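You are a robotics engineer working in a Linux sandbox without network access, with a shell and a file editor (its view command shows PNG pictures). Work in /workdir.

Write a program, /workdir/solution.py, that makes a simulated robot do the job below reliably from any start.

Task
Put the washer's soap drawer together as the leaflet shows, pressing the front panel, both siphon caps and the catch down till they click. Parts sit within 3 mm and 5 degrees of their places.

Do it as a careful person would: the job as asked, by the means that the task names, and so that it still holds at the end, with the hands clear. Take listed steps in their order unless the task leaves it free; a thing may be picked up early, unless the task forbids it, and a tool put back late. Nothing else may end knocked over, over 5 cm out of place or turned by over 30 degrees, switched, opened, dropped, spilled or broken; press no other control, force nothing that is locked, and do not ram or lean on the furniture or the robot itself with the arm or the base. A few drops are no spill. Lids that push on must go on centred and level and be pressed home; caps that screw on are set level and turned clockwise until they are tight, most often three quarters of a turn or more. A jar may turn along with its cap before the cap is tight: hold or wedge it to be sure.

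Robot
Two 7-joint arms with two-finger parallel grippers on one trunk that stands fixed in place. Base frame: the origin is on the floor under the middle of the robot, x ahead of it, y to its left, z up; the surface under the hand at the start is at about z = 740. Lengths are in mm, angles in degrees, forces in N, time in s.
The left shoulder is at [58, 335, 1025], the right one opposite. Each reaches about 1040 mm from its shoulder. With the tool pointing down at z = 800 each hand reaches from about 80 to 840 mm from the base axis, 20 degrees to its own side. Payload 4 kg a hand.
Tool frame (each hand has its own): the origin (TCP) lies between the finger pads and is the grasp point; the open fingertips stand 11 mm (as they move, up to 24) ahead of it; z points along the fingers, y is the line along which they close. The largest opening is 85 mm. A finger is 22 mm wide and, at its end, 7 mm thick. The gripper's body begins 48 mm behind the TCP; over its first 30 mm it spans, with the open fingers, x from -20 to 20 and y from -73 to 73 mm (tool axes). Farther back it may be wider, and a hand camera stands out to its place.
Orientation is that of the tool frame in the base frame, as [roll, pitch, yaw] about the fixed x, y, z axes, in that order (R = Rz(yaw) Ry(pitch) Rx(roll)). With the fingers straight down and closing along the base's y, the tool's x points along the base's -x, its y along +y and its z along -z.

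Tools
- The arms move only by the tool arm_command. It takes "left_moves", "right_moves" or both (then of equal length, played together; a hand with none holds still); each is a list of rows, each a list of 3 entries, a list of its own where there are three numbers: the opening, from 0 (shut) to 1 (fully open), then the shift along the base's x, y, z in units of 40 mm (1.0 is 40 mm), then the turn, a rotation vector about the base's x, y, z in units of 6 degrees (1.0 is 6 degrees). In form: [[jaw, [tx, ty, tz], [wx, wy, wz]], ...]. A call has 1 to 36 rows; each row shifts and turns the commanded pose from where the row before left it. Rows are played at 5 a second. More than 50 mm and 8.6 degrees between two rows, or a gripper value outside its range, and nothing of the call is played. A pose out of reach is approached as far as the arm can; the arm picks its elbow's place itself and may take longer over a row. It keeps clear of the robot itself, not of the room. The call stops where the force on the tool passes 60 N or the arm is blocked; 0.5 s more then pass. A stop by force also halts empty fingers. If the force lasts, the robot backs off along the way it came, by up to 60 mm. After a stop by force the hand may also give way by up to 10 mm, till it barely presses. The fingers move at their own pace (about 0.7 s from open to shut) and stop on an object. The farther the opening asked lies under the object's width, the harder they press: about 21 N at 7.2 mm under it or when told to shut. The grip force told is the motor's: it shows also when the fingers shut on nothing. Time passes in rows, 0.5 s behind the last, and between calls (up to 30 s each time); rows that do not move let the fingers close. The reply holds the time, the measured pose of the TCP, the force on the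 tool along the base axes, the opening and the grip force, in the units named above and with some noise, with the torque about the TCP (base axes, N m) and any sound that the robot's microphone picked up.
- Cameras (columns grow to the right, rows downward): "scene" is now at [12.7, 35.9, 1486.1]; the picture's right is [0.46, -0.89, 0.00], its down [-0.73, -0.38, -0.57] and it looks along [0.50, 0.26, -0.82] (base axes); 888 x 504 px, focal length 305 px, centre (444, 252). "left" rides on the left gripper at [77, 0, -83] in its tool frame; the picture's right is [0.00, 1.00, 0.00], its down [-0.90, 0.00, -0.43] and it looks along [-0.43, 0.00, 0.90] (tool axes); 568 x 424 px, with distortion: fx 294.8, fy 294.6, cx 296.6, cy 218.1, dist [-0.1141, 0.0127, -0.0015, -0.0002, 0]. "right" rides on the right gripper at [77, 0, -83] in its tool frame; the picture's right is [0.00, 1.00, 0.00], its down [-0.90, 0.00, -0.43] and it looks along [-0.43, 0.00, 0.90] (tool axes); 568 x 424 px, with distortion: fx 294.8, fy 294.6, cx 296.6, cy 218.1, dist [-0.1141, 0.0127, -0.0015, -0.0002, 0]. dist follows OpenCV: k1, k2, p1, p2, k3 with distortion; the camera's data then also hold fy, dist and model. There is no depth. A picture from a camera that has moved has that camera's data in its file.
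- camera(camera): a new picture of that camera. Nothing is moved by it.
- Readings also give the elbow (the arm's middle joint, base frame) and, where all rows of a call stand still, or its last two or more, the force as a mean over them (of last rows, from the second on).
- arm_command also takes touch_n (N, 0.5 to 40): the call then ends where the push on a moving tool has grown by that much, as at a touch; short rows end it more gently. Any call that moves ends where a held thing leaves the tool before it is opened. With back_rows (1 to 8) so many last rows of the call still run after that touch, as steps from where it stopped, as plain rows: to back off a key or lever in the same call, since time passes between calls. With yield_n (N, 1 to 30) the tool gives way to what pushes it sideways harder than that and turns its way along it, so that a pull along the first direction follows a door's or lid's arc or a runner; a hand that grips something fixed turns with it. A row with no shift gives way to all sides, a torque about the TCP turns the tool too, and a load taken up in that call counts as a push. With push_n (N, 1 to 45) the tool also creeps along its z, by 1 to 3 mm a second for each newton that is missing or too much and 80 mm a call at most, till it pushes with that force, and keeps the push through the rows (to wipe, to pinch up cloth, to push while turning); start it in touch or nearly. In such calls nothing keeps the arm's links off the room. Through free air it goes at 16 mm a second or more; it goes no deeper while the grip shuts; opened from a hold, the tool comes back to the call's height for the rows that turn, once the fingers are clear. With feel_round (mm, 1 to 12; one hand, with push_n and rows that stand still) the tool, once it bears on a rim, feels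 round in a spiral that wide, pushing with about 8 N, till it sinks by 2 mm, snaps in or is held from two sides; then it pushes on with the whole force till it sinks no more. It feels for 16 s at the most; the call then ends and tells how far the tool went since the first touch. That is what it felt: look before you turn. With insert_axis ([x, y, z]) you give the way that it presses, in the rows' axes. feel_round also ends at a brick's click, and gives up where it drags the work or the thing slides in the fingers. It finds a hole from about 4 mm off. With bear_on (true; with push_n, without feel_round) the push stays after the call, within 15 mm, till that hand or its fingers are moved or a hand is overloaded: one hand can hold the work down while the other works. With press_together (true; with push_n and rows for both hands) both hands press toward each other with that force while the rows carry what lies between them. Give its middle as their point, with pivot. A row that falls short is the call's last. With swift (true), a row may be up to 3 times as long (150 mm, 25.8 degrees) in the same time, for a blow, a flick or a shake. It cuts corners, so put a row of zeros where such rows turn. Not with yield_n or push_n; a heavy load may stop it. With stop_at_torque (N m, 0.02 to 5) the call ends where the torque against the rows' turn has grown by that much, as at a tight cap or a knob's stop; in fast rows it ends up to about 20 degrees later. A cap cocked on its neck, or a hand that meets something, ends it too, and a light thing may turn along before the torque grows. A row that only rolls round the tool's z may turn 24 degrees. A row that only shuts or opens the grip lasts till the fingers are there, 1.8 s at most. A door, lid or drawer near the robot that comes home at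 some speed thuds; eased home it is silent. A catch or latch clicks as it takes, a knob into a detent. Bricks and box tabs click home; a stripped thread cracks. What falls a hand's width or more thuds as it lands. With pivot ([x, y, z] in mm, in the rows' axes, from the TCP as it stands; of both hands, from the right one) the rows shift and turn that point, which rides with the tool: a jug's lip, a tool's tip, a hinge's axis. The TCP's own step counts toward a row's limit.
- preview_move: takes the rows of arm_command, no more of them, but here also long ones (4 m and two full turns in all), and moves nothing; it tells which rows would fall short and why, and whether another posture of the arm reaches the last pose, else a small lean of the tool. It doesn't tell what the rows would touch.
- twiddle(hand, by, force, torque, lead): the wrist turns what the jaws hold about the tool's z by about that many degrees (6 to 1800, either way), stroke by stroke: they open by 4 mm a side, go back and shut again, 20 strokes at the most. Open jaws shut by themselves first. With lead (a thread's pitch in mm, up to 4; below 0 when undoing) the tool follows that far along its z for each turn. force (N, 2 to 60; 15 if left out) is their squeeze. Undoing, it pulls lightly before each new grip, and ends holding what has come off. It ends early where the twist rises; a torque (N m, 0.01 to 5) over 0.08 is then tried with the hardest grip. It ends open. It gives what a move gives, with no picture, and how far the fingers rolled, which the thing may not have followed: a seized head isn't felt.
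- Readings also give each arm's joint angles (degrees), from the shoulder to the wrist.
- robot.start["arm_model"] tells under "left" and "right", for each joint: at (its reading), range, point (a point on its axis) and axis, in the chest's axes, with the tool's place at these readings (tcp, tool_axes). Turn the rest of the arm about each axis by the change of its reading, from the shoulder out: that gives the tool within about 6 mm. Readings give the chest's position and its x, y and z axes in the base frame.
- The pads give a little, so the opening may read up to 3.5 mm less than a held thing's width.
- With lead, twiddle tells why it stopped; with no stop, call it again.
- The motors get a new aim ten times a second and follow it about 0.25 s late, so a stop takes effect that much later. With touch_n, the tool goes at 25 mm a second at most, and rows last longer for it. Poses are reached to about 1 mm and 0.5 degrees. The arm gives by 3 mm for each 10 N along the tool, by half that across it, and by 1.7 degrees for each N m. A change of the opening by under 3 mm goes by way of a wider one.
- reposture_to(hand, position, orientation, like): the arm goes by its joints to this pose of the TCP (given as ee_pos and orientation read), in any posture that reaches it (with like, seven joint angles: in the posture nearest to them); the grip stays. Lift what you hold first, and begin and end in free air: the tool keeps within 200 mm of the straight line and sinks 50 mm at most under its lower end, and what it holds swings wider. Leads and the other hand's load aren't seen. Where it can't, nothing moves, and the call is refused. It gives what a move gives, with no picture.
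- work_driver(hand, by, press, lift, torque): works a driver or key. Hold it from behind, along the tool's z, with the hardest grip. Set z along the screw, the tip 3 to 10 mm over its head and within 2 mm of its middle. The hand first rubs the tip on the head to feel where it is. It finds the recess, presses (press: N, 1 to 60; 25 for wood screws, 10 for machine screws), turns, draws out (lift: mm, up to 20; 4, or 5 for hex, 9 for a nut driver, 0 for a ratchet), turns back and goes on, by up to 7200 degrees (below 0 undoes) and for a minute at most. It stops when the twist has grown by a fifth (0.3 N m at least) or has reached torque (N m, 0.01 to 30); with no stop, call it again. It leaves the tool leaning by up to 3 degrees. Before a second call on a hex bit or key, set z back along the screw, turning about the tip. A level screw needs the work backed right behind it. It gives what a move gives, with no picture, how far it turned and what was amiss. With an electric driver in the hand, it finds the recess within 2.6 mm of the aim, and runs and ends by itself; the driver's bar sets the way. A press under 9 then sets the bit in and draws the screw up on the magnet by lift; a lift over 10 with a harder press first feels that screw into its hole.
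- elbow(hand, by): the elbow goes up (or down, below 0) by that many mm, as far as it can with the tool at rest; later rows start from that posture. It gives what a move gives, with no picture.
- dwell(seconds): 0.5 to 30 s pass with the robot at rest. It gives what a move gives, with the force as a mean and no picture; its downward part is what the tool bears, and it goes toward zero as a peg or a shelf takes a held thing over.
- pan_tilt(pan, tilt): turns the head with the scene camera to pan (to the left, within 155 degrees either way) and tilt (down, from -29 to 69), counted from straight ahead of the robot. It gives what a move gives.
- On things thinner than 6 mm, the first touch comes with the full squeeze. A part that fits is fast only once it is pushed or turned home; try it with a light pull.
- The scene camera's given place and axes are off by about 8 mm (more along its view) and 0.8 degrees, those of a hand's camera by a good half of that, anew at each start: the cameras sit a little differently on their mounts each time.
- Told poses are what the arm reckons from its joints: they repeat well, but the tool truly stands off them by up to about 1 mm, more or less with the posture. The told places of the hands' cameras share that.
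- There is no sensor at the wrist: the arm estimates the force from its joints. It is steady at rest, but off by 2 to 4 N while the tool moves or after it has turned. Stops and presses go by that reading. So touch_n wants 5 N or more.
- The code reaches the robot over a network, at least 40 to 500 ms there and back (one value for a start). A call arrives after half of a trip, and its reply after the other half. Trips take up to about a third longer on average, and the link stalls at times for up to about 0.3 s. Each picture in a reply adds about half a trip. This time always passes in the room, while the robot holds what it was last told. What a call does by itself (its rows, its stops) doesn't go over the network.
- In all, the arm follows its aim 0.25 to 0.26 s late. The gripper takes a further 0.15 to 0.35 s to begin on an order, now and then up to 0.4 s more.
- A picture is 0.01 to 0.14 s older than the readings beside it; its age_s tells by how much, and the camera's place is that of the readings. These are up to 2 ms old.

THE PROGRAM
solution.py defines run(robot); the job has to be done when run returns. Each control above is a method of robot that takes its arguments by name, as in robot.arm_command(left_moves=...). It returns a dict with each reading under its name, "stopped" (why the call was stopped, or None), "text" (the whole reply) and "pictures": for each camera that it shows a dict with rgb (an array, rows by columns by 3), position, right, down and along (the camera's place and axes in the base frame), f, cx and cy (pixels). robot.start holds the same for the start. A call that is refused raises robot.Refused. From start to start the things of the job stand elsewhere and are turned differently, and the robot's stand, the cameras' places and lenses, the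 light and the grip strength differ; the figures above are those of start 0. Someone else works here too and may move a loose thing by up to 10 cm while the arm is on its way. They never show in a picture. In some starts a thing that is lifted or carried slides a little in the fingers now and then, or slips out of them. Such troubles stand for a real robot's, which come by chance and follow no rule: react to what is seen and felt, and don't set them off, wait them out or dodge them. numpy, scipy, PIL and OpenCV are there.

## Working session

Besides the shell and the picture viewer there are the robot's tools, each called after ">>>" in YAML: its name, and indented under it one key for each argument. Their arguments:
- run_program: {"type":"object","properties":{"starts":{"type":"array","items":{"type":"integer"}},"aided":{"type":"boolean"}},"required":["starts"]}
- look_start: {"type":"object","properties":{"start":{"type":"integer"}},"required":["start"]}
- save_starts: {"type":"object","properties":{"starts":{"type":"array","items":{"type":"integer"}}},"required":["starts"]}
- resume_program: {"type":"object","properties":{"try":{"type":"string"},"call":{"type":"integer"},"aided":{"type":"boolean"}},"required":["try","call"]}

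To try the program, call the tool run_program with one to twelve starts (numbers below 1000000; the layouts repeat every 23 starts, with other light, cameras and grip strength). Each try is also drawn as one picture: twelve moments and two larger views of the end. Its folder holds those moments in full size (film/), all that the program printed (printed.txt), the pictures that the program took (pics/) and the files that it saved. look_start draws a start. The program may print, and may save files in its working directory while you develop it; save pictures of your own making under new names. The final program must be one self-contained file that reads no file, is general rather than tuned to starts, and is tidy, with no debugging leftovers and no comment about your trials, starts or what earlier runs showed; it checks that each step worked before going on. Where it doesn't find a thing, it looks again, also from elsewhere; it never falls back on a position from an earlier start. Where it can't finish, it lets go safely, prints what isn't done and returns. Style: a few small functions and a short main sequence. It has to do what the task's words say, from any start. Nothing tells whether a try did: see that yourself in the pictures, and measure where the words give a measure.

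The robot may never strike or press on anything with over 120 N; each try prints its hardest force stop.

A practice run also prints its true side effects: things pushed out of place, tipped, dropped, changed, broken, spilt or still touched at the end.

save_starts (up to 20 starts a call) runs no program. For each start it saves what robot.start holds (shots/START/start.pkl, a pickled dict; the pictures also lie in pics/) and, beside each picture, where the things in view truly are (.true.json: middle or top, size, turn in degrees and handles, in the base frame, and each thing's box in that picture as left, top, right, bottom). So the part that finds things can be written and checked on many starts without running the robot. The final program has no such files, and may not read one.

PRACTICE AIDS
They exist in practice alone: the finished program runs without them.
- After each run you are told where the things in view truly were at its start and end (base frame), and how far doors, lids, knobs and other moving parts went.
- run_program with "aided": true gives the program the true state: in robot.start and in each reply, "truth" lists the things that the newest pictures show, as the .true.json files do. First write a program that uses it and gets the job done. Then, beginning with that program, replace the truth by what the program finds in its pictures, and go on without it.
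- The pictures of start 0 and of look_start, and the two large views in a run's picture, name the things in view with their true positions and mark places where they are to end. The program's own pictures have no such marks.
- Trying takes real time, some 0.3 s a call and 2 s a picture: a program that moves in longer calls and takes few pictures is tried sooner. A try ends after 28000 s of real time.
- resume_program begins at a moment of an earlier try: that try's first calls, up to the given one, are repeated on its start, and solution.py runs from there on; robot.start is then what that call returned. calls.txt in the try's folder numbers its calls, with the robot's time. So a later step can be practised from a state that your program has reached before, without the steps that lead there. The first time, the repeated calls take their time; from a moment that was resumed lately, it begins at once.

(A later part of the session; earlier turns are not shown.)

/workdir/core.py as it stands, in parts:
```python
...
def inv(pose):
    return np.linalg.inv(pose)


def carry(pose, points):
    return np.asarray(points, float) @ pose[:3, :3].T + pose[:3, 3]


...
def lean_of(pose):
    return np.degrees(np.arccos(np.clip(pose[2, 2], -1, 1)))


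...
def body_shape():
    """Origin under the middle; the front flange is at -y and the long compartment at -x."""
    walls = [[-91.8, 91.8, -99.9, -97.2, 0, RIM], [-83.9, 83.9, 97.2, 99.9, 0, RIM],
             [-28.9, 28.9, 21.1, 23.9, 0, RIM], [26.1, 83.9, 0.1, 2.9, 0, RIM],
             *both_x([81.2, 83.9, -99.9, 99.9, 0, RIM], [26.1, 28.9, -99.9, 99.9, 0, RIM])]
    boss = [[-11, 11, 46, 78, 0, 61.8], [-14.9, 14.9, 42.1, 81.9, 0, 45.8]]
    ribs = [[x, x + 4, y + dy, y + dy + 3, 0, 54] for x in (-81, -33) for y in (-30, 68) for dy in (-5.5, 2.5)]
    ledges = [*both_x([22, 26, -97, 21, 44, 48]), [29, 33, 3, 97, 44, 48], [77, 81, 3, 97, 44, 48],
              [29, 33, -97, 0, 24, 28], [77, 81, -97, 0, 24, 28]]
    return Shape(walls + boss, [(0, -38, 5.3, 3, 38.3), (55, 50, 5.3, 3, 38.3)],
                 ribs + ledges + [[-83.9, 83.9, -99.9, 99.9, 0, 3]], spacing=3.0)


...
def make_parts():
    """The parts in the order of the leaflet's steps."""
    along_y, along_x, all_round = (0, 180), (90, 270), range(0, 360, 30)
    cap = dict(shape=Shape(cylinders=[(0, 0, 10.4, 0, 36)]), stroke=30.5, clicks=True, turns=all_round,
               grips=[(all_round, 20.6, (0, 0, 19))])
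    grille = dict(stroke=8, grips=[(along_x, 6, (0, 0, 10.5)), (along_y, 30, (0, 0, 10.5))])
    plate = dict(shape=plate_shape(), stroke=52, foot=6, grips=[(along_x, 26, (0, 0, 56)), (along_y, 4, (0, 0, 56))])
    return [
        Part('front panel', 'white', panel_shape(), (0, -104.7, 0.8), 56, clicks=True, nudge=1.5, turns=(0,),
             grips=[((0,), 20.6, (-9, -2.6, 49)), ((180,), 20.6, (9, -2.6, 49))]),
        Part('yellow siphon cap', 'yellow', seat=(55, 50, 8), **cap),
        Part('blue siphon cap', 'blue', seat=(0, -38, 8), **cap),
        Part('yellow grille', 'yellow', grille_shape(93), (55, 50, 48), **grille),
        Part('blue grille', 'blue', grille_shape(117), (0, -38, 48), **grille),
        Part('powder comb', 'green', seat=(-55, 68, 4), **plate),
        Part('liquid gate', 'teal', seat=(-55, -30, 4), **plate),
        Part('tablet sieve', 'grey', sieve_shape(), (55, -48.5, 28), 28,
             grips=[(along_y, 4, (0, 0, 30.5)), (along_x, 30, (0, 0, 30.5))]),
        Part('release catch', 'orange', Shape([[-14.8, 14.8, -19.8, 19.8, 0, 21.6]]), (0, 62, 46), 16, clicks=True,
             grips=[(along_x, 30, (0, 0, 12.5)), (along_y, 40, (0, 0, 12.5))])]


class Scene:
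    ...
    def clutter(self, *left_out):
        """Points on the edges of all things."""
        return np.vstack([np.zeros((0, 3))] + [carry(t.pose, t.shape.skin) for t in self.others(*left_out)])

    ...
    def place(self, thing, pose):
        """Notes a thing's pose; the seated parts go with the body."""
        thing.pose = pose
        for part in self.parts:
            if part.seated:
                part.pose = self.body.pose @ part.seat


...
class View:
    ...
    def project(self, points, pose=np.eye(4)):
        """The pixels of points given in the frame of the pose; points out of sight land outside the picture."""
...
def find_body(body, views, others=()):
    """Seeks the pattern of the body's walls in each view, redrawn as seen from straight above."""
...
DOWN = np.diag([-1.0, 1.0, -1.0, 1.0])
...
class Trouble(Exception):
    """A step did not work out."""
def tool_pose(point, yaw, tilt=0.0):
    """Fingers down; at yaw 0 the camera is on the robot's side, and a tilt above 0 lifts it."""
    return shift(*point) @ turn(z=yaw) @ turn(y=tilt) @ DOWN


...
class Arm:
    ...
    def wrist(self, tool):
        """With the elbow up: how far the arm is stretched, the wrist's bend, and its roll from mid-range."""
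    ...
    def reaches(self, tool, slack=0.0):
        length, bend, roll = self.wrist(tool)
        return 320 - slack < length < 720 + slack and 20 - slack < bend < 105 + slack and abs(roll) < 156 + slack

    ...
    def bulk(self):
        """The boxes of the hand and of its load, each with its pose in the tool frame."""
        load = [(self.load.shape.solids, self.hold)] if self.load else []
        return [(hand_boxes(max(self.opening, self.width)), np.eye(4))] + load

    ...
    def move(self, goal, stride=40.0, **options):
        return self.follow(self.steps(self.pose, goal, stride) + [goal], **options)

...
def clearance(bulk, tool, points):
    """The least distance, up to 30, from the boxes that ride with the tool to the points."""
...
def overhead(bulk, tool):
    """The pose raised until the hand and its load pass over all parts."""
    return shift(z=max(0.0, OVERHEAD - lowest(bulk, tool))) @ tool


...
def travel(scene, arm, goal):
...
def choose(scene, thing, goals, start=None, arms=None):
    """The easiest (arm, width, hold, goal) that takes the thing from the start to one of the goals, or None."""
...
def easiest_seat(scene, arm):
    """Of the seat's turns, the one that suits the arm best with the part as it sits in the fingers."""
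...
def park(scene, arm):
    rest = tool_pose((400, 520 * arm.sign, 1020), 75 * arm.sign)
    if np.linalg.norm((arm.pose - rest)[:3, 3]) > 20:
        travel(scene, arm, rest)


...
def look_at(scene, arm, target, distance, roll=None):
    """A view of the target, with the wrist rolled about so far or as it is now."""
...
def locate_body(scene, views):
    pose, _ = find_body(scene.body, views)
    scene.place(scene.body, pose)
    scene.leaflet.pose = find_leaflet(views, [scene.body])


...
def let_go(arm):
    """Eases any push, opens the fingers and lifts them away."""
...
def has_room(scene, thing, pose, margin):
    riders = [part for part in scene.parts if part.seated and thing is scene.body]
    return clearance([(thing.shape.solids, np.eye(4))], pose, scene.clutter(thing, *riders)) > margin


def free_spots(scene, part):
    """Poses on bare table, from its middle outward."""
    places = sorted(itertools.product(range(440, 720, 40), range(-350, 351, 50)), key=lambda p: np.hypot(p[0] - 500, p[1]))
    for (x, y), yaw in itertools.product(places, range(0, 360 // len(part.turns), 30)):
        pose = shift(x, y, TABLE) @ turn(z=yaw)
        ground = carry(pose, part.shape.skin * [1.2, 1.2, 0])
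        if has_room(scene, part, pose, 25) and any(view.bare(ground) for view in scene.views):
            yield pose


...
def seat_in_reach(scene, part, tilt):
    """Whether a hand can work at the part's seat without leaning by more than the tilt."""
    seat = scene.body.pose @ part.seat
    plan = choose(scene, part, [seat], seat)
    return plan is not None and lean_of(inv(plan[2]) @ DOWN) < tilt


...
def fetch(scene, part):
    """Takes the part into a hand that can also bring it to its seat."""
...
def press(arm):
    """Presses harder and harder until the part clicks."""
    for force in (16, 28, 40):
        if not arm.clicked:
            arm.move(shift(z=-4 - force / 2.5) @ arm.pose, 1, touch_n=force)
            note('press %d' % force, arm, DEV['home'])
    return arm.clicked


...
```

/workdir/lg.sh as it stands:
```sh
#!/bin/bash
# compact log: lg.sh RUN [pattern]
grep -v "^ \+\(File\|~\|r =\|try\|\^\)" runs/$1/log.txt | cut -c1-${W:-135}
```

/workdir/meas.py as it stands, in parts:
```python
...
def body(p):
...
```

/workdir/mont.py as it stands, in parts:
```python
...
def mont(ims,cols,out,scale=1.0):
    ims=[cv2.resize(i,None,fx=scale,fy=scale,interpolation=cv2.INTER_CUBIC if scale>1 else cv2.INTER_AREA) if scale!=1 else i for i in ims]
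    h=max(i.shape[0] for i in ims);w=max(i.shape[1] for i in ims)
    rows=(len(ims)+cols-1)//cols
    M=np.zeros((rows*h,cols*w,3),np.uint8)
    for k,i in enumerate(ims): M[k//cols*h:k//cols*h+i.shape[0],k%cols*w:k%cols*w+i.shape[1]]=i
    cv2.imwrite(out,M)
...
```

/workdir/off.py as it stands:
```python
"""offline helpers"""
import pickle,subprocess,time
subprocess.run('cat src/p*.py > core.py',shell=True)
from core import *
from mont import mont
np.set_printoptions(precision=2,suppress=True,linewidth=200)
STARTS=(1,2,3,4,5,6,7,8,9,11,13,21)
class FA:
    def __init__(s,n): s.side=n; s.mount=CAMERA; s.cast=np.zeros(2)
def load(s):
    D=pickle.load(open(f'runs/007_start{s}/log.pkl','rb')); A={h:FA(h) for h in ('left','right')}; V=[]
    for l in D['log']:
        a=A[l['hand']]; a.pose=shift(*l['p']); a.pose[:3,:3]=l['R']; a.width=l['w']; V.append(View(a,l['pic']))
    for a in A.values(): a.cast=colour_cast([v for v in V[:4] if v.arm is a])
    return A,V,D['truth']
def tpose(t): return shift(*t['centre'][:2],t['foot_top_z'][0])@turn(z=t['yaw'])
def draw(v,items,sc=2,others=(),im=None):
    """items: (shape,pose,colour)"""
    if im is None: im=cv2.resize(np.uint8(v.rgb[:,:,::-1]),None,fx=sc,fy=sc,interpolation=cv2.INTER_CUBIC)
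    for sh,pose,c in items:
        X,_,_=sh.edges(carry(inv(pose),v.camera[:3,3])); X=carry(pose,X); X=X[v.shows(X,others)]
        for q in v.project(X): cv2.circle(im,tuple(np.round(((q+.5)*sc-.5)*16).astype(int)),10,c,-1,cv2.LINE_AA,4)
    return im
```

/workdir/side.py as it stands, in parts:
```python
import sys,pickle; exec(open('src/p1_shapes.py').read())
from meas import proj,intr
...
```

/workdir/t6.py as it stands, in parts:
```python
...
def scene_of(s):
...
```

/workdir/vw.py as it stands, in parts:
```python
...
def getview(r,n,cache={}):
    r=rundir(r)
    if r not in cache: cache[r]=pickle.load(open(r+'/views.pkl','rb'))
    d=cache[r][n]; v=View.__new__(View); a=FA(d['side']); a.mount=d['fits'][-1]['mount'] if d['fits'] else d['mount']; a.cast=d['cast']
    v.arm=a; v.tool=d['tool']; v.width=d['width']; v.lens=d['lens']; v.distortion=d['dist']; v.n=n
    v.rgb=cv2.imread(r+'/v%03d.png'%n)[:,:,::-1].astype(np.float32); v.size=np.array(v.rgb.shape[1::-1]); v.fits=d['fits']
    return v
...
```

```bash
cd /workdir; ./lg.sh 015_start8 | sed -n '/find front/,/Traceback/p' | grep -v "leaflet\|v \[[0-9]*, " | grep -v "find [^b]\|find blue" | head -60; echo; ./lg.sh 015_start14 | sed -n '/PICK tablet/,/Traceback/p' | grep -v "fit drawer"| head -24;  ./lg.sh 015_start14 | grep "PICK\|held\|down\|press" | head -42
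```

```text
  88.3    fit drawer body v [10] [ 0.   0.  -0.   0.1 -0.4 -0. ] 0.85
  92.5    fit drawer body v [11] [-0.   0.  -0.  -0.2  0.2 -0.3] 0.87
 100.7 BODY SLID [686.9 103.2 740.  117.4   0. ]
 116.9    fit drawer body v [13] [ 0.2  0.   0.3  1.4 -0.9 -0.1] 0.94
 116.9    fit drawer body v [13] [ 0.2  0.   0.3  1.4 -0.9 -0. ] 0.73
 116.9 find body [687.4 103.2 739.9 117.3   0.2] 0.94
 116.9 PICK front panel left 20.6 tilt 16 [552.1 387.7 740.  153.4   0. ]
 133.5    fit front panel v [16] [-0.  -0.   0.2  1.3  0.3  0. ] 0.75
 137.8    fit front panel v [17] [ 0.  -0.  -0.1 -0.3 -0.2  0.1] 0.86
 142.0    fit front panel v [18] [ 0.4  0.7 -0.2 -0.1  0.  -0.1] 0.78
 142.0    fit front panel v [18] [-0.3 -0.6  0.   0.4  0.7  6.8] 0.97
 142.0   held 21.2 [-0.2  0.2 -0.1 -2.   0.9 -7.2]
 146.3    fit front panel v [19] [ 0.  -0.2 -0.   0.1  0.1  0.4] 0.95
 146.3    fit front panel v [19] [-0.2  0.1 -0.  -0.1 -0.   0.6] 0.96
 146.3    fit drawer body v [19] [ 0.1 -0.1 -0.1 -0.2 -0.5  0. ] 0.83
 148.8    fit front panel v [20] [ 0.  -0.2 -0.   0.1  0.1  0.5] 0.95
 148.8    fit front panel v [20] [-0.2  0.1 -0.  -0.  -0.   0.5] 0.96
 148.8    fit drawer body v [20] [ 0.1 -0.   0.1  0.1 -0.1 -0.2] 0.83
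 150.7    fit front panel v [21] [ 0.  -0.2 -0.1  0.1  0.1  0.4] 0.96
 150.7    fit front panel v [21] [-0.2  0.2 -0.  -0.1 -0.   0.6] 0.97
 150.7    fit drawer body v [21] [ 0.  -0.1 -0.  -0.  -0.   0.2] 0.82
 152.6    fit front panel v [22] [ 0.  -0.3 -0.1  0.2  0.1  0.4] 0.97
 152.6    fit front panel v [22] [-0.1  0.1 -0.  -0.  -0.   0.6] 0.98
 152.6    fit drawer body v [22] [-0.  -0.   0.  -0.1 -0.4 -0.1] 0.83
 152.6    above [ -0.2  -0.6  -0.2  16.6   0.2 -56. ] F [ 1.2  0.6 -1.1] w 20.8
 161.7    > left stopped in row 25 (left hand): TOUCH | 
 161.7    down [  0.4  -0.    0.    6.8   0.5 -20.7] F [ 0.8 -0.7  1.6] w 20.8
 165.3    fit front panel v [23] [ 0.9 -1.7 -0.5 -0.5  0.3  0.6] 0.95
 165.3    fit front panel v [23] [ 0.1 -0.7  0.2  0.4  0.1  2.3] 0.96
 165.3    fit drawer body v [23] [-0.   0.  -0.4  4.6  2.1  0.2] 0.27
 165.3 TROUBLE in insert the drawer body is not where it was
 183.2    fit drawer body v [24] [-0.   0.  -2.2 -0.3  2.8 -0.9] 0.06
 183.2    fit drawer body v [24] [-0.   0.  -1.   0.2  2.8  2.6] 0.13
 183.2 find body [398.2 352.8 742.6   8.    0. ] 0.13
 193.7    fit front panel v [28] [-0.   0.1 -0.5 -1.3 -1.1 -0.2] 0.57
 193.7    fit front panel v [28] [ 0.1 -5.2 -0.4  2.7  0.6 -8.3] 0.84
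 193.7    fit drawer body v [28] [-0.   0.   0.4 -4.6 -1.7  0.6] 0.12
 193.7 TROUBLE in insert the drawer body is not where it was
 206.3    fit drawer body v [30] [ 0.  -0.  -1.1  0.7 -0.5  2.4] 0.21
 206.3    fit drawer body v [30] [-0.1 -0.  -1.1  1.4 -0.4  0.4] 0.18
 206.3 find body [588.7 357.5 742.4  97.9   0. ] 0.21
 220.1    fit front panel v [33] [ 0.1  0.8  0.4 -0.5 -0.1 -0.5] 0.86
 220.1    fit front panel v [33] [ 0.2 -0.3  0.   0.1  0.  -0.9] 0.85
 220.1    fit drawer body v [33] [-0.  -0.   0.7 -4.   3.6  0.1] 0.29
 220.1 TROUBLE in insert the drawer body is not where it was
 234.8    fit drawer body v [36] [ 0.  -0.  -0.4  3.  -4.9 -0.4] 0.09
 234.8    fit drawer body v [36] [-0.   0.  -1.1  2.1 -2.3 -1.9] 0.14
 234.8 find body [402.1 355.7 738.1   7.9   0. ] 0.14
 246.4    fit front panel v [38] [ 0.2 -0.2  0.   0.2 -0.   0.1] 0.83
 246.4    fit front panel v [38] [ 0.1 -0.5  0.1  0.3 -0.   0.6] 0.83
 246.4    fit drawer body v [38] [-0.   0.   1.1  4.4  4.6 -0.1] 0.28
 246.4 TROUBLE in insert the drawer body is not where it was
 259.4    fit drawer body v [41] [ 0.   0.  -1.3 -0.4  2.3  4. ] 0.12
 259.4    fit drawer body v [41] [-0.   0.  -1.3  1.6 -5.1 -2.4] 0.12
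 259.4 find body [ 399.6  354.3  744.  -172.3    0. ] 0.12
 259.4 TROUBLE in insert the front panel cannot be put in as it is held
 278.8    fit drawer body v [43] [ 0.  -0.  -1.  -0.9  6.3  2.6] 0.12
 278.8    fit drawer body v [43] [-0.  -0.  -1.1 -0.5  4.4  1.6] 0.12
 278.8 find body [ 459.5  358.3  741.6 -172.1    0.1] 0.12
 278.8 TROUBLE in assemble the front panel could not be put in

 362.6 PICK tablet sieve right 4 tilt 0 [ 517.2 -399.6  740.   169.9    0. ]
 366.9    fit tablet sieve v [72] [-0.   0.  -0.1  0.5 -0.  -0.2] 0.96
 370.6    fit tablet sieve v [73] [-0.   0.   0.1 -0.3  0.1 -0.5] 0.94
 374.3    fit tablet sieve v [74] [ 0.  -1.  -0.   0.  -0.7  0.3] 0.93
 374.3    fit tablet sieve v [74] [-0. -0. -0.  0. -0.  0.] 0.93
 374.3   held 4.0 [ 0.2 -1.   0.1  1.  -0.1 -0.5]
 378.5    fit tablet sieve v [75] [ 0.3 -0.6  0.1  0.1 -0.6 -0.2] 0.90
 378.5    fit tablet sieve v [75] [ 0.1 -0.   0.1 -0.   0.   0.1] 0.87
 380.7    fit tablet sieve v [76] [ 0.1 -0.6  0.1  0.2 -0.6 -0.3] 0.73
 380.7    fit tablet sieve v [76] [ 0.  -0.2  0.   0.  -0.  -0. ] 0.73
 382.2    fit tablet sieve v [77] [ 0.1 -0.7  0.   0.1 -0.7 -0.2] 0.76
 382.2    fit tablet sieve v [77] [-0.1 -0.1 -0.1  0.  -0.1  0. ] 0.76
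 383.7    fit tablet sieve v [78] [ 0.  -0.6 -0.   0.2 -0.7 -0.3] 0.73
 383.7    fit tablet sieve v [78] [-0.1 -0.1 -0.1  0.  -0.1 -0.1] 0.73
 383.7    above [  0.1   0.2   0.2   0.2  -0.1 -30.8] F [-0.3  0.8 -0.5] w 4.0
 390.4    > right stopped in row 16 (right hand): TOUCH | 
 390.4    down [-0.1 -0.2 -0.1  0.2  0.1 -5.4] F [0.7 1.1 1.7] w 4.0
 392.7    fit tablet sieve v [79] [ 0.1 -0.5  0.1  0.2 -0.6 -0.3] 0.75
 392.7    fit tablet sieve v [79] [-0.  -0.1  0.   0.1  0.  -0.1] 0.75
 394.1    fit tablet sieve v [80] [ 0.1 -0.5  0.1  0.2 -0.6 -0.3] 0.71
 394.1    fit tablet sieve v [80] [-0.  -0.2  0.   0.1 -0.  -0.1] 0.71
 395.6    fit tablet sieve v [81] [ 0.1 -0.8 -0.1  0.1 -0.7 -0.2] 0.79
 395.6    fit tablet sieve v [81] [-0.1 -0.1 -0.1  0.  -0.1 -0.1] 0.79
 397.1    fit tablet sieve v [82] [ 0.1 -0.7  0.   0.2 -0.7 -0.2] 0.76
  53.5 PICK front panel left 20.6 tilt 0 [ 568.8  257.5  740.  -161.2    0. ]
  72.5   held 20.8 [-0.1  0.4 -0.3  0.2  0.2  0.3]
  91.7    down [-0.1  0.2 -0.   0.4  1.1 -1.4] F [-2.8 -0.1  0.8] w 20.8
  94.7    press 16 [-0.3  0.3 -0.   0.6  1.1 -0.5] F [-4.6  2.7 14.2] w 20.8
  99.5 PICK yellow siphon cap right 20.6 tilt 0 [ 642.8 -236.6  740.     0.8    0. ]
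 117.5   held 20.8 [ 0.  -0.2 -0.1  0.1  0.1 -0.2]
 137.8    down [-0.2  0.1 -0.2 -0.3  0.  -0.8] F [-0.5  0.2  0.3] w 20.8
 140.8    press 16 [-0.1 -0.  -0.3  0.1 -0.   0.4] F [-1.2 -0.4  1.2] w 20.8
 144.2 PICK blue siphon cap left 20.6 tilt 16 [596.  107.9 739.9  23.1   0. ]
 161.4   held 20.8 [ 0.4  0.1  0.5 -0.7  0.1  0.1]
 179.2    down [-0.2  0.4  0.2  0.9 -0.3 -1.4] F [0.8 1.9 0.8] w 20.8
 181.9    press 16 [-0.3  0.6  0.2  1.5  0.9  0. ] F [0.4 0.1 0.3] w 20.8
 185.2 PICK yellow grille right 6 tilt 0 [ 550.8 -227.7  740.1  130.9    0. ]
 201.1   held 6.1 [ 0.9  0.   0.2  0.1 -0.3  1.1]
 214.4    down [-0.2 -0.1  0.  -0.2  0.7 -0.1] F [-0.7 -0.4  0.8] w 6.1
 217.7 PICK blue grille left 6 tilt 0 [ 405.5   -1.7  740.2 -121.9    0. ]
 247.0 PICK blue grille right 6 tilt 0 [411.2 -97.6 740.2  57.1   0. ]
 269.5   held 6.1 [ 0.2  0.3 -0.2  0.1  0.1  0.9]
 284.4    down [-0.4 -0.7  0.  -0.4  0.3 -0.3] F [ 0.4 -1.4  5.3] w 6.1
 289.3 PICK powder comb right 26 tilt 0 [ 687.  -335.5  746.    63.9    0. ]
 300.9   held 26.0 [ 1.3  0.6  0.6 -0.6  1.  -0.1]
 321.7    down [ 0.  -0.3 -0.1 -0.8 -0.  -0.4] F [0.4 1.4 1.3] w 26.0
 325.1 PICK liquid gate right 26 tilt 0 [ 651.  -317.8  746.  -116.6    0. ]
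 336.9   held 26.0 [-0.7 -0.4  0.   0.5 -0.1 -0.1]
 357.6    down [-0.   0.1  0.1 -0.2  0.2  0.3] F [ 0.2 -0.8  7.8] w 26.0
 362.6 PICK tablet sieve right 4 tilt 0 [ 517.2 -399.6  740.   169.9    0. ]
 374.3   held 4.0 [ 0.2 -1.   0.1  1.  -0.1 -0.5]
 390.4    down [-0.1 -0.2 -0.1  0.2  0.1 -5.4] F [0.7 1.1 1.7] w 4.0
 403.9    down [-0.   0.3 -0.1  0.2 -0.3 -5.9] F [0.4 0.9 2.4] w 4.0
 417.6    down [-0.4 -0.1 -0.3  0.  -0.6 -5. ] F [-0.8  0.3  0.6] w 4.0
 431.5    down [ 0.1  0.  -0.3  0.3 -0.1 -5.5] F [-0.4 -1.5  1.3] w 4.0
 445.6    down [ 0.  -0.1  0.1  0.7 -0.4 -5.5] F [ 0.1 -0.1 -0.2] w 4.0
 459.6    down [ 0.1  0.1 -0.1  0.2 -0.2 -5.6] F [ 0.  -1.2  0. ] w 4.0
 499.4    down [ 0.1  0.1  0.1  0.6 -0.5 -5.5] F [ 0.1 -0.2 -1.1] w 4.0
 513.5    down [ 0.2 -0.3  0.   0.9 -0.4 -5.5] F [ 0.1 -1.2  0.3] w 4.0
 527.4    down [-0.1 -0.2  0.3  0.2 -0.3 -5.8] F [ 1.3 -0.5  0.4] w 4.0
 541.3    down [-0.3 -0.3 -0.1  0.8 -0.4 -5.6] F [ 0.  -0.6  0.1] w 4.0
 555.2    down [-0.1 -0.3  0.1  0.5  0.6 -6. ] F [-1.6  0.5  1. ] w 4.0
 568.5    down [-0.1 -0.  -0.2  0.1 -0.8 -5.8] F [0.5 1.1 1.5] w 4.0
 607.3    down [ 0.1  0.1 -0.2  0.5 -0.4 -5.7] F [-1.5 -1.2  0.8] w 4.0
 621.2    down [ 0.1  0.3 -0.1 -0.2  0.4 -4.6] F [ 0.4  0.7 -2.5] w 4.0
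 635.0    down [-0.3  0.1 -0.1 -0.1  0.9 -5.5] F [-0.2  0.3  1.4] w 4.0
```

View /workdir/runs/015_start8/film.png

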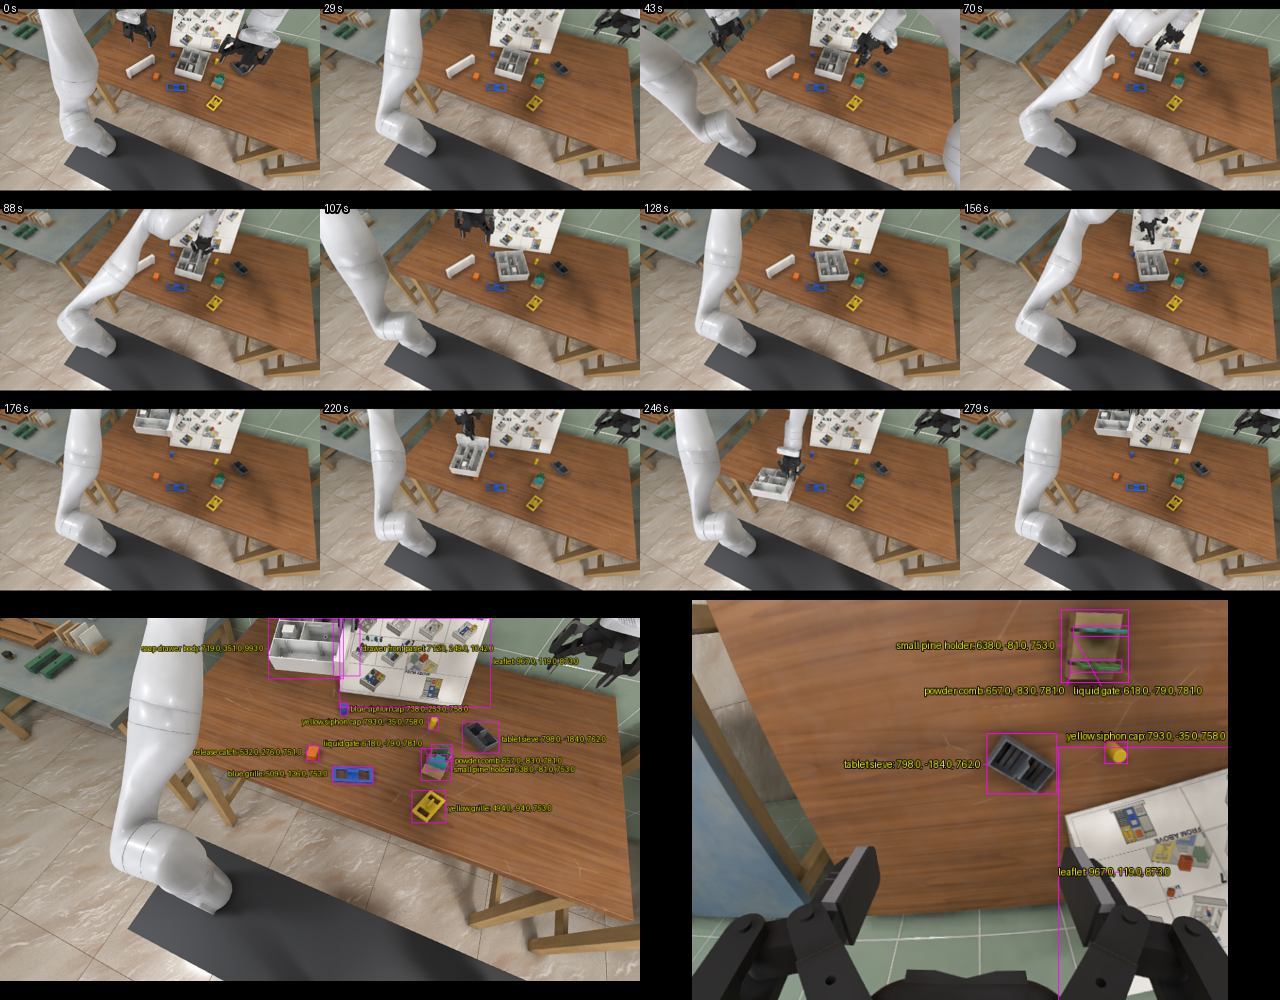

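```bash
cd /workdir; cat > t11.py <<'E'
from vw import *
ims=[]
for r,n in (('runs/015_start14',5),('runs/015_start14',9),('runs/015_start2',5),('runs/015_start3',8)):
    v=getview(r,n); P=v.fits[-1]['pose']; sc=5
    im=draw(v,[],sc)
    for z,c in ((28,(0,0,255)),(33,(0,255,0))):
        for x in (33,77):
            for y in range(-60,-35,3):
                q=v.project([x,y,z],P); cv2.circle(im,tuple(np.round((q+.5)*sc-.5).astype(int)),1,c,-1)
    q=(v.project([55,-48,35],P)*sc).astype(int); x0,y0=max(0,q[0]-350),max(0,q[1]-300); im=cv2.convertScaleAbs(im[y0:y0+600,x0:x0+700],alpha=1.3); ims.append(im)
mont(ims,2,'v/a.png')
E
python3 t11.py
```

```text
(no output)
```

View /workdir/v/a.png

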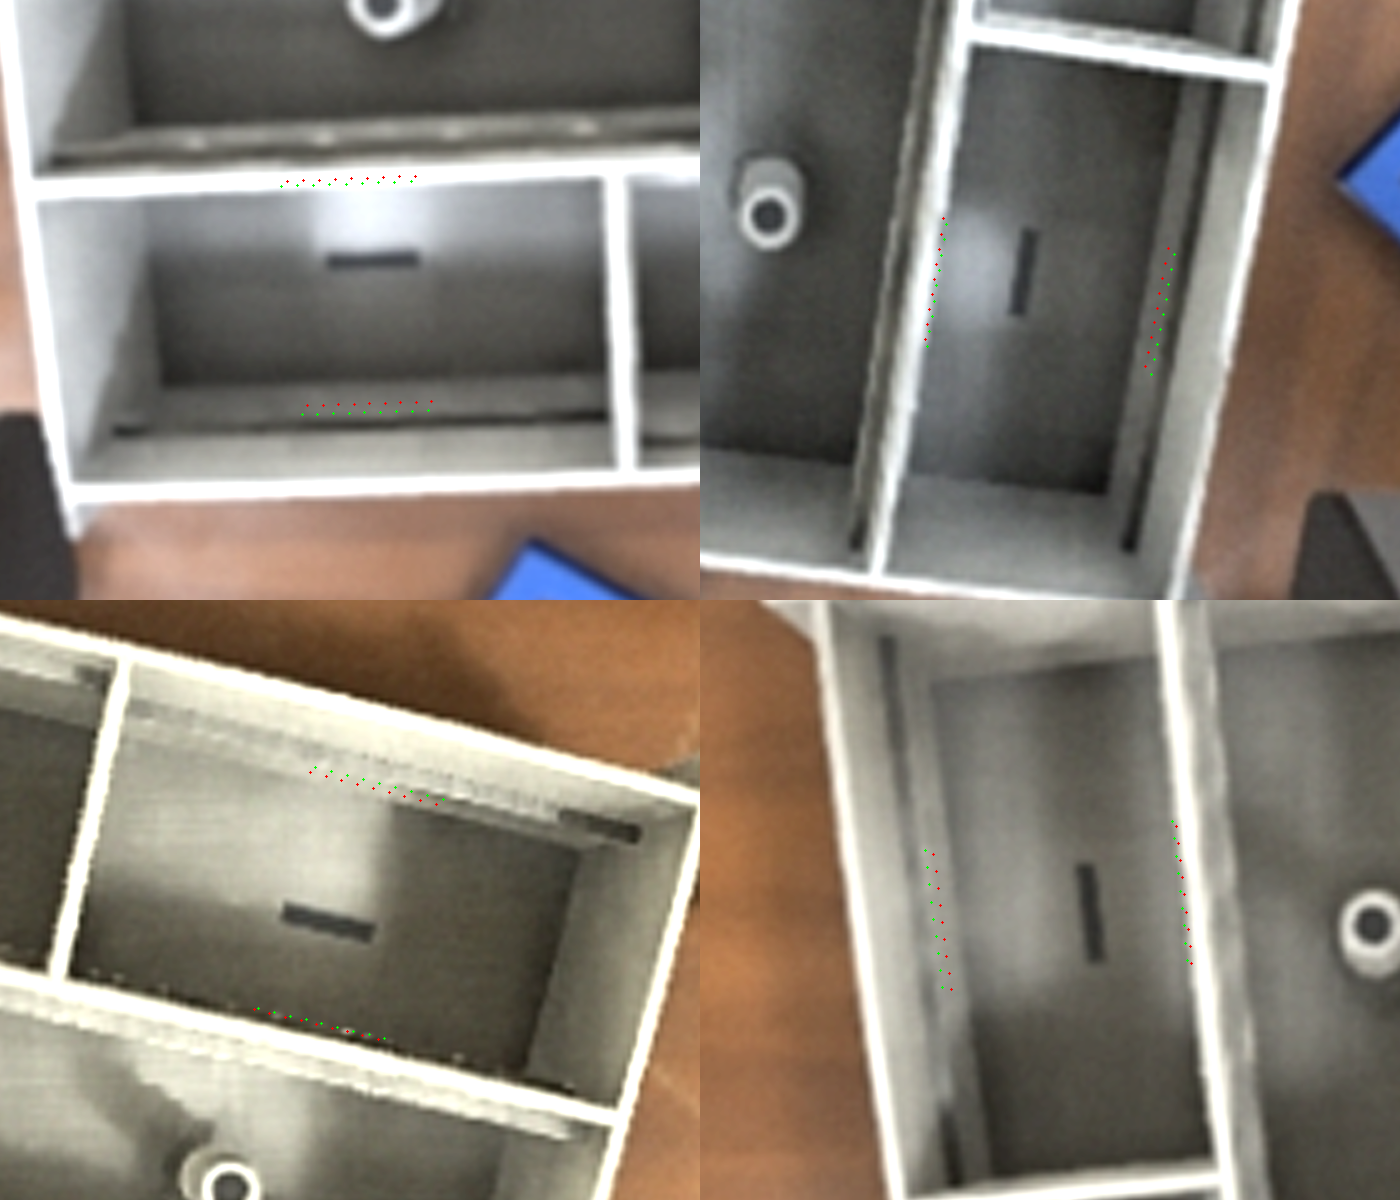

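```bash
cd /workdir; ./lg.sh 015_start2 | sed -n '/PICK/,/Traceback/p' | grep -v "leaflet\|v \[[0-9]*, \|find \|above" | grep -v "fit [fyb]" | awk '!/fit drawer/ || /[ \[-][1-9]\.[0-9]/' | head -36; ./lg.sh 015_start3 | sed -n '/PICK/,/Traceback/p' | grep -v "leaflet\|v \[[0-9]*, " | grep -v "find [^f]" | head -14; grep -n "leav\|left the\|slip" runs/015_start3/log.txt | cut -c1-250 | head -3
```

```text
  63.5 PICK front panel left 20.6 tilt 0 [572.2 380.5 740.1 -42.9   0. ]
  83.0   held 20.8 [ 0.1  0.7 -0.1 -0.4  0.1 -1.2]
 106.0    > left stopped in row 36 (left hand): TOUCH | 
 106.0    down [-0.1  0.1  0.   1.  -0.4 -4.7] F [-1.3 -0.6  0.9] w 20.8
 109.4    press 16 [ 0.1  0.1 -0.2  1.2 -0.4 -4.3] F [-4.3  2.6 11.9] w 20.8
 113.7    press 28 [ 0.   0.3 -0.1  3.2  0.6 -3.6] F [-6.7  5.7 28.4] w 20.8
 118.7    > left  | heard: snap
 118.7    press 40 [-0.1  1.4 -0.1  5.5  1.9  0.1] F [-12.4   7.6  50.7] w 20.8
 124.2    fit drawer body v [17] [ 0.1  0.1  0.2  4.5 -2.6 -0.3] 0.74
 124.2 PICK yellow siphon cap right 20.6 tilt 8 [709.7 -47.2 739.8   6.4   0. ]
 144.8   held 20.8 [ 0.2 -0.3  0.  -0.3 -0.3  0.2]
 155.0    > right stopped in row 12 (right hand): TOUCH | 
 158.8 SET DOWN [480.  50. 740.  30.   0.]
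 158.8 PICK yellow siphon cap left 20.6 tilt 0 [480.  50. 740.  30.   0.]
 177.6   held 20.4 [-0.2  0.1 -0.3 -0.1 -0.4 -1.2]
 200.1    > left stopped in row 22 (left hand): TOUCH | 
 200.1    down [-0.  -0.2 -0.4  0.  -0.  -2.6] F [0.6 1.2 1.6] w 20.4
 203.4    > left  | heard: snap
 203.4    press 16 [ 0.1 -0.1 -0.4  0.7  0.1 -1.1] F [-4.4  0.6 13.1] w 20.4
 209.0 PICK blue siphon cap left 20.6 tilt 8 [787.3 281.1 740.    2.1   0. ]
 221.9   held 20.4 [-0.1  0.2  0.2  0.   0.1  0.2]
 241.8    > left stopped in row 22 (left hand): TOUCH | 
 241.8    down [-0.1  0.2  0.2  0.5 -0.1 -1.4] F [-1.   0.2  2. ] w 20.4
 245.1    > left  | heard: snap
 245.1    press 16 [-0.   0.4  0.2  1.3 -0.  -0.2] F [-5.2  1.6 11.9] w 20.4
 250.7    fit drawer body v [37] [-0.1 -0.1  0.1  1.3 -0.5  0.5] 0.96
 250.7 PICK yellow grille right 6 tilt 48 [ 760.6 -311.9  740.    92.7    0. ]
 256.4 TROUBLE in fetch the right hand finds no way
 270.0    fit drawer body v [41] [ 0.2  0.1 -0.1  0.8 -1.7 -1. ] 0.78
 270.0    fit drawer body v [41] [ 0.2  0.1 -0.1  0.8 -1.7 -0.9] 0.66
 270.0 PICK yellow grille right 6 tilt 48 [ 760.6 -312.4  740.1   92.8    0. ]
 281.3 TROUBLE in fetch the right hand finds no way
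 294.5    fit drawer body v [45] [ 0.2  0.  -0.   1.7  0.2 -1. ] 0.79
 294.5    fit drawer body v [45] [ 0.2  0.  -0.1  1.7  0.1 -0.9] 0.66
 294.5 PICK yellow grille right 6 tilt 48 [ 760.3 -312.   740.   -87.2    0. ]
 305.1 TROUBLE in fetch the right hand finds no way
  51.8 PICK front panel left 20.6 tilt 8 [540.4 367.7 740.   27.1   0. ]
  61.8    fit front panel v [10] [ 0.  -0.  -0.   1.4  0.7  0. ] 0.92
  65.0    fit front panel v [11] [ 0.  -0.  -0.1 -0.  -0.5  0.2] 0.83
  68.0    fit front panel v [12] [ 0.2  0.2 -0.  -0.   0.3 -0.3] 0.89
  68.0    fit front panel v [12] [ 0.3 -0.  -0.  -0.  -0.  -0.1] 0.89
  68.0   held 20.8 [-0.  -0.1  0.2 -0.5 -0.1  0.1]
  72.0    > left stopped in row 15 (left hand): the held thing left the tool; the commanded pose is now the measured one | 
  72.0 TROUBLE in insert the front panel slipped out of the fingers
  89.6    fit drawer body v [15] [ 0.  -0.  -0.   2.5  0.4 -0.9] 0.93
  89.6    fit drawer body v [15] [-0.  -0.  -0.1  2.5  0.4 -0.7] 0.71
  89.6 find front panel [322.7  -6.  740.   90.1   0. ] 0.56
  89.6 PICK front panel left 20.6 tilt 8 [322.7  -6.  740.   90.1   0. ]
 105.9    fit front panel v [17] [-0.  -0.  -0.  -5.1 -1.6  0. ] 0.32
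 105.9 TROUBLE in fetch the front panel is not where it was
21:  72.0    > left stopped in row 15 (left hand): the held thing left the tool; the commanded pose is now the measured one | 
22:  72.0 TROUBLE in insert the front panel slipped out of the fingers
```

```bash
cd /workdir; python3 - <<'E'
def sub(f,a,b,n=1):
    s=open(f).read(); assert s.count(a)>=1,(f,a); open(f,'w').write(s.replace(a,b))
f='src/p2_things.py'
sub(f,"(55, -48.5, 28), 28,","(55, -48.5, 33), 23,"); sub(f,"nudge=1.5","nudge=3.2")
sub('src/p1_shapes.py',"[29, 33, -97, 0, 24, 28], [77, 81, -97, 0, 24, 28]","[29, 33, -97, 0, 29, 33], [77, 81, -97, 0, 29, 33]")
f='src/p6_steps.py'
sub(f,"1, touch_n=force)","1, touch_n=np.clip(force - arm.force[2], 5, 40))")
sub(f,"""    plan = choose(scene, part, [seat], seat)
    return""","""    plan = choose(scene, part, [seat], seat) if has_room(scene, part, seat, 5) else None
    return""")
sub(f,"""    riders = [part for part in scene.parts if part.seated and thing is scene.body]
    return clearance([(thing.shape.solids, np.eye(4))], pose, scene.clutter(thing, *riders)) > margin
""","""    \"\"\"Whether the thing would stand clear of everything that lies loose.\"\"\"
    seated = [part for part in scene.parts if part.seated]
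    return clearance([(thing.shape.solids, np.eye(4))], pose, scene.clutter(thing, scene.body, *seated)) > margin
""")
sub(f,"if has_room(scene, part, pose, 25) and any(","if clearance([(part.shape.solids, np.eye(4))], pose, scene.clutter(part)) > 25 and any(")
sub(f,"""    pose, _ = find_body(scene.body, views)
""","""    pose, match = find_body(scene.body, views)
    if match < 0.5:
        raise Trouble('the drawer body is not found')
""")
E
cat > dry.py <<'E'
"""kinematic dry run over the layouts"""
from t6 import *
import core
class V: bare=lambda s,g:g[:,0].min()>380
def follow(self,poses,**o):
    for p in poses:
        if not self.reaches(p,14): OUT.append('!reach%s'%np.round(self.wrist(p))); break
    self.pose=poses[-1]; self.width=self.opening
    if self.load: self.load.pose=self.pose@self.hold; self.width=self.span
    return dict(stopped=None)
Arm.follow=follow; Arm.look=lambda s:None
core.confirm=lambda *a:None; core.measure_hold=lambda *a:1
_take=core.take
def take(scene,thing,arm,width,hold):
    OUT.append('%s%s%d/%d'%(thing.name[0]+thing.name.split()[-1][:2],arm.side[0].upper(),round(lean_of(thing.pose@inv(hold)@DOWN)),width))
    g=Arm.grip
    def grip(s,o): s.opening=o; s.width=width if o==0 else o
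    Arm.grip=grip
    try: _take(scene,thing,arm,width,hold)
    finally: Arm.grip=g
core.take=take
def survey(scene):
    for arm in scene.arms:
        arm.opening=0 if arm.load else 85
        for x, z, tilt in ((470, 1090, 0), (690, 1080, -8)): travel(scene, arm, tool_pose((x, 245 * arm.sign, z), 8 * arm.sign, tilt))
core.survey=survey
def insert(scene,arm):
    part=arm.load; goal=easiest_seat(scene,arm)
    travel(scene, arm, overhead(arm.bulk(), goal @ inv(arm.hold))); arm.move(goal@inv(arm.hold)); let_go(arm); part.seated=True; scene.place(scene.body,scene.body.pose)
def dry(sc):
    sc.views=[V()]
    for a in sc.arms: a.pose=tool_pose((470,250*a.sign,1090),10*a.sign)
    survey(sc)
    for arm in sc.arms[::-1]:
        for roll in (140,50,-40): look_at(sc,arm,carry(sc.body.pose,[0,0,40]),260,roll*arm.sign)
    for p in sc.parts:
        if not p.seated: insert(sc,fetch(sc,p))
    for a in sc.arms: park(sc,a)
OUT=[]
if __name__=='__main__':
  for s in (map(int,sys.argv[1:]) if sys.argv[1:] else range(23)):
    sc=scene_of(s); OUT.clear(); t0=time.time()
    try: dry(sc)
    except Trouble as e: OUT.append('TROUBLE '+str(e))
    print(s,' '.join(OUT),round(time.time()-t0,1))
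E
python3 dry.py $(seq 0 11) > /tmp/a & python3 dry.py $(seq 12 22) > /tmp/b; wait; cat /tmp/a /tmp/b
```

```text
0 fpaL0/20 ycaL16/20 bcaL0/20 ygrR0/6 bgrL0/6 pcoR16/26 lgaR0/26 tsiR0/4 rcaL0/40 3.8
1 dboL0/3 fpaL0/20 ycaR24/20 bcaL0/20 ygrL0/6 bgrL0/6 pcoR24/26 lgaR32/4 tsiL0/4 rcaL0/40 3.2
2 fpaL0/20 ycaR0/20 ycaL0/20 bcaL8/20 ygrR48/6 TROUBLE the right hand finds no way 4.0
3 fpaL8/20 !reach[735.  99. 117.] ycaR0/20 bcaL0/20 ygrL0/6 bgrL0/6 pcoR0/26 lgaR0/26 tsiR8/30 rcaL0/30 4.8
4 fpaL8/20 ycaL16/20 bcaL8/20 ygrR0/6 bgrL0/6 pcoL0/26 lgaL0/26 tsiL0/4 rcaL16/40 4.1
5 fpaL0/20 ycaL24/20 bcaL0/20 ygrL24/6 bgrL16/30 pcoR40/26 lgaR16/26 tsiR0/4 rcaL8/30 3.0
6 fpaL0/20 ycaR16/20 bcaL0/20 ygrR56/6 bgrL0/6 pcoR0/26 lgaR8/26 tsiR0/4 rcaL0/30 3.6
7 fpaL0/20 ycaR24/20 bcaL0/20 ygrL16/6 bgrL0/6 pcoR56/4 TROUBLE the right hand finds no way 3.5
8 dboL8/3 fpaL8/20 ycaR16/20 bcaL0/20 ygrL0/6 bgrL0/6 pcoR8/26 lgaL16/4 tsiR24/30 rcaL0/30 3.6
9 fpaL0/20 ycaR0/20 bcaL8/20 ygrR8/6 bgrR0/30 pcoR16/26 lgaR16/26 tsiR0/4 rcaL16/30 3.3
10 fpaL16/20 ycaL8/20 bcaL8/20 ygrR16/30 bgrR0/6 pcoR16/26 lgaR8/26 tsiR16/4 rcaL0/30 3.6
11 fpaL0/20 ycaR0/20 bcaL0/20 ygrR0/6 bgrR8/6 pcoR0/26 lgaR0/26 tsiR0/4 rcaL0/30 3.4
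12 dboR8/3 fpaL0/20 ycaR0/20 bcaL0/20 ygrR0/6 bgrL8/6 pcoR8/26 lgaR16/4 tsiR0/4 rcaR0/30 4.3
13 fpaL8/20 ycaR16/20 bcaL8/20 ygrL8/6 bgrL0/6 pcoR24/26 lgaR16/26 tsiR8/4 rcaL0/30 3.2
14 dboR0/3 fpaL0/20 ycaR0/20 bcaL0/20 ygrR0/6 bgrR0/6 pcoR0/26 lgaR0/26 tsiR0/4 rcaR0/30 4.8
15 fpaL8/20 fpaR32/20 ycaR0/20 bcaL0/20 ygrL0/6 bgrL8/6 pcoR0/26 lgaR0/26 tsiR16/4 rcaL0/30 5.3
16 fpaL0/20 !reach[736. 105.  28.] ycaR16/20 bcaL16/20 ygrL8/30 bgrL0/6 pcoR0/26 !reach[737. 105.  44.] lgaR0/26 tsiR8/4 rcaL0/30 2.8
17 fpaL0/20 ycaR0/20 bcaL0/20 ygrR0/6 bgrL0/6 pcoR0/26 lgaR8/26 tsiR0/4 rcaL0/30 4.7
18 dboL0/3 fpaL8/20 !reach[735. 100. 123.] ycaR8/20 bcaL0/20 ygrL0/6 bgrL0/6 pcoR0/26 lgaR16/26 tsiR24/30 rcaL0/30 4.2
19 fpaL0/20 fpaL0/20 ycaR8/20 bcaL0/20 ygrL0/6 bgrL0/6 pcoR24/26 lgaR40/26 tsiL0/4 rcaL0/30 3.6
20 fpaL0/20 ycaL16/20 bcaL0/20 ygrL0/6 bgrL0/30 pcoL16/4 lgaL16/4 tsiL0/4 rcaL0/30 3.5
21 fpaL0/20 fpaR0/20 ycaR0/20 bcaR24/20 ygrR0/6 bgrR0/6 pcoR0/26 lgaR0/26 tsiR16/4 rcaL0/30 4.0
22 fpaL8/20 ycaR16/20 bcaL0/20 ygrR16/6 bgrL0/6 pcoR0/26 lgaR0/26 tsiR0/4 rcaL0/30 3.6
```

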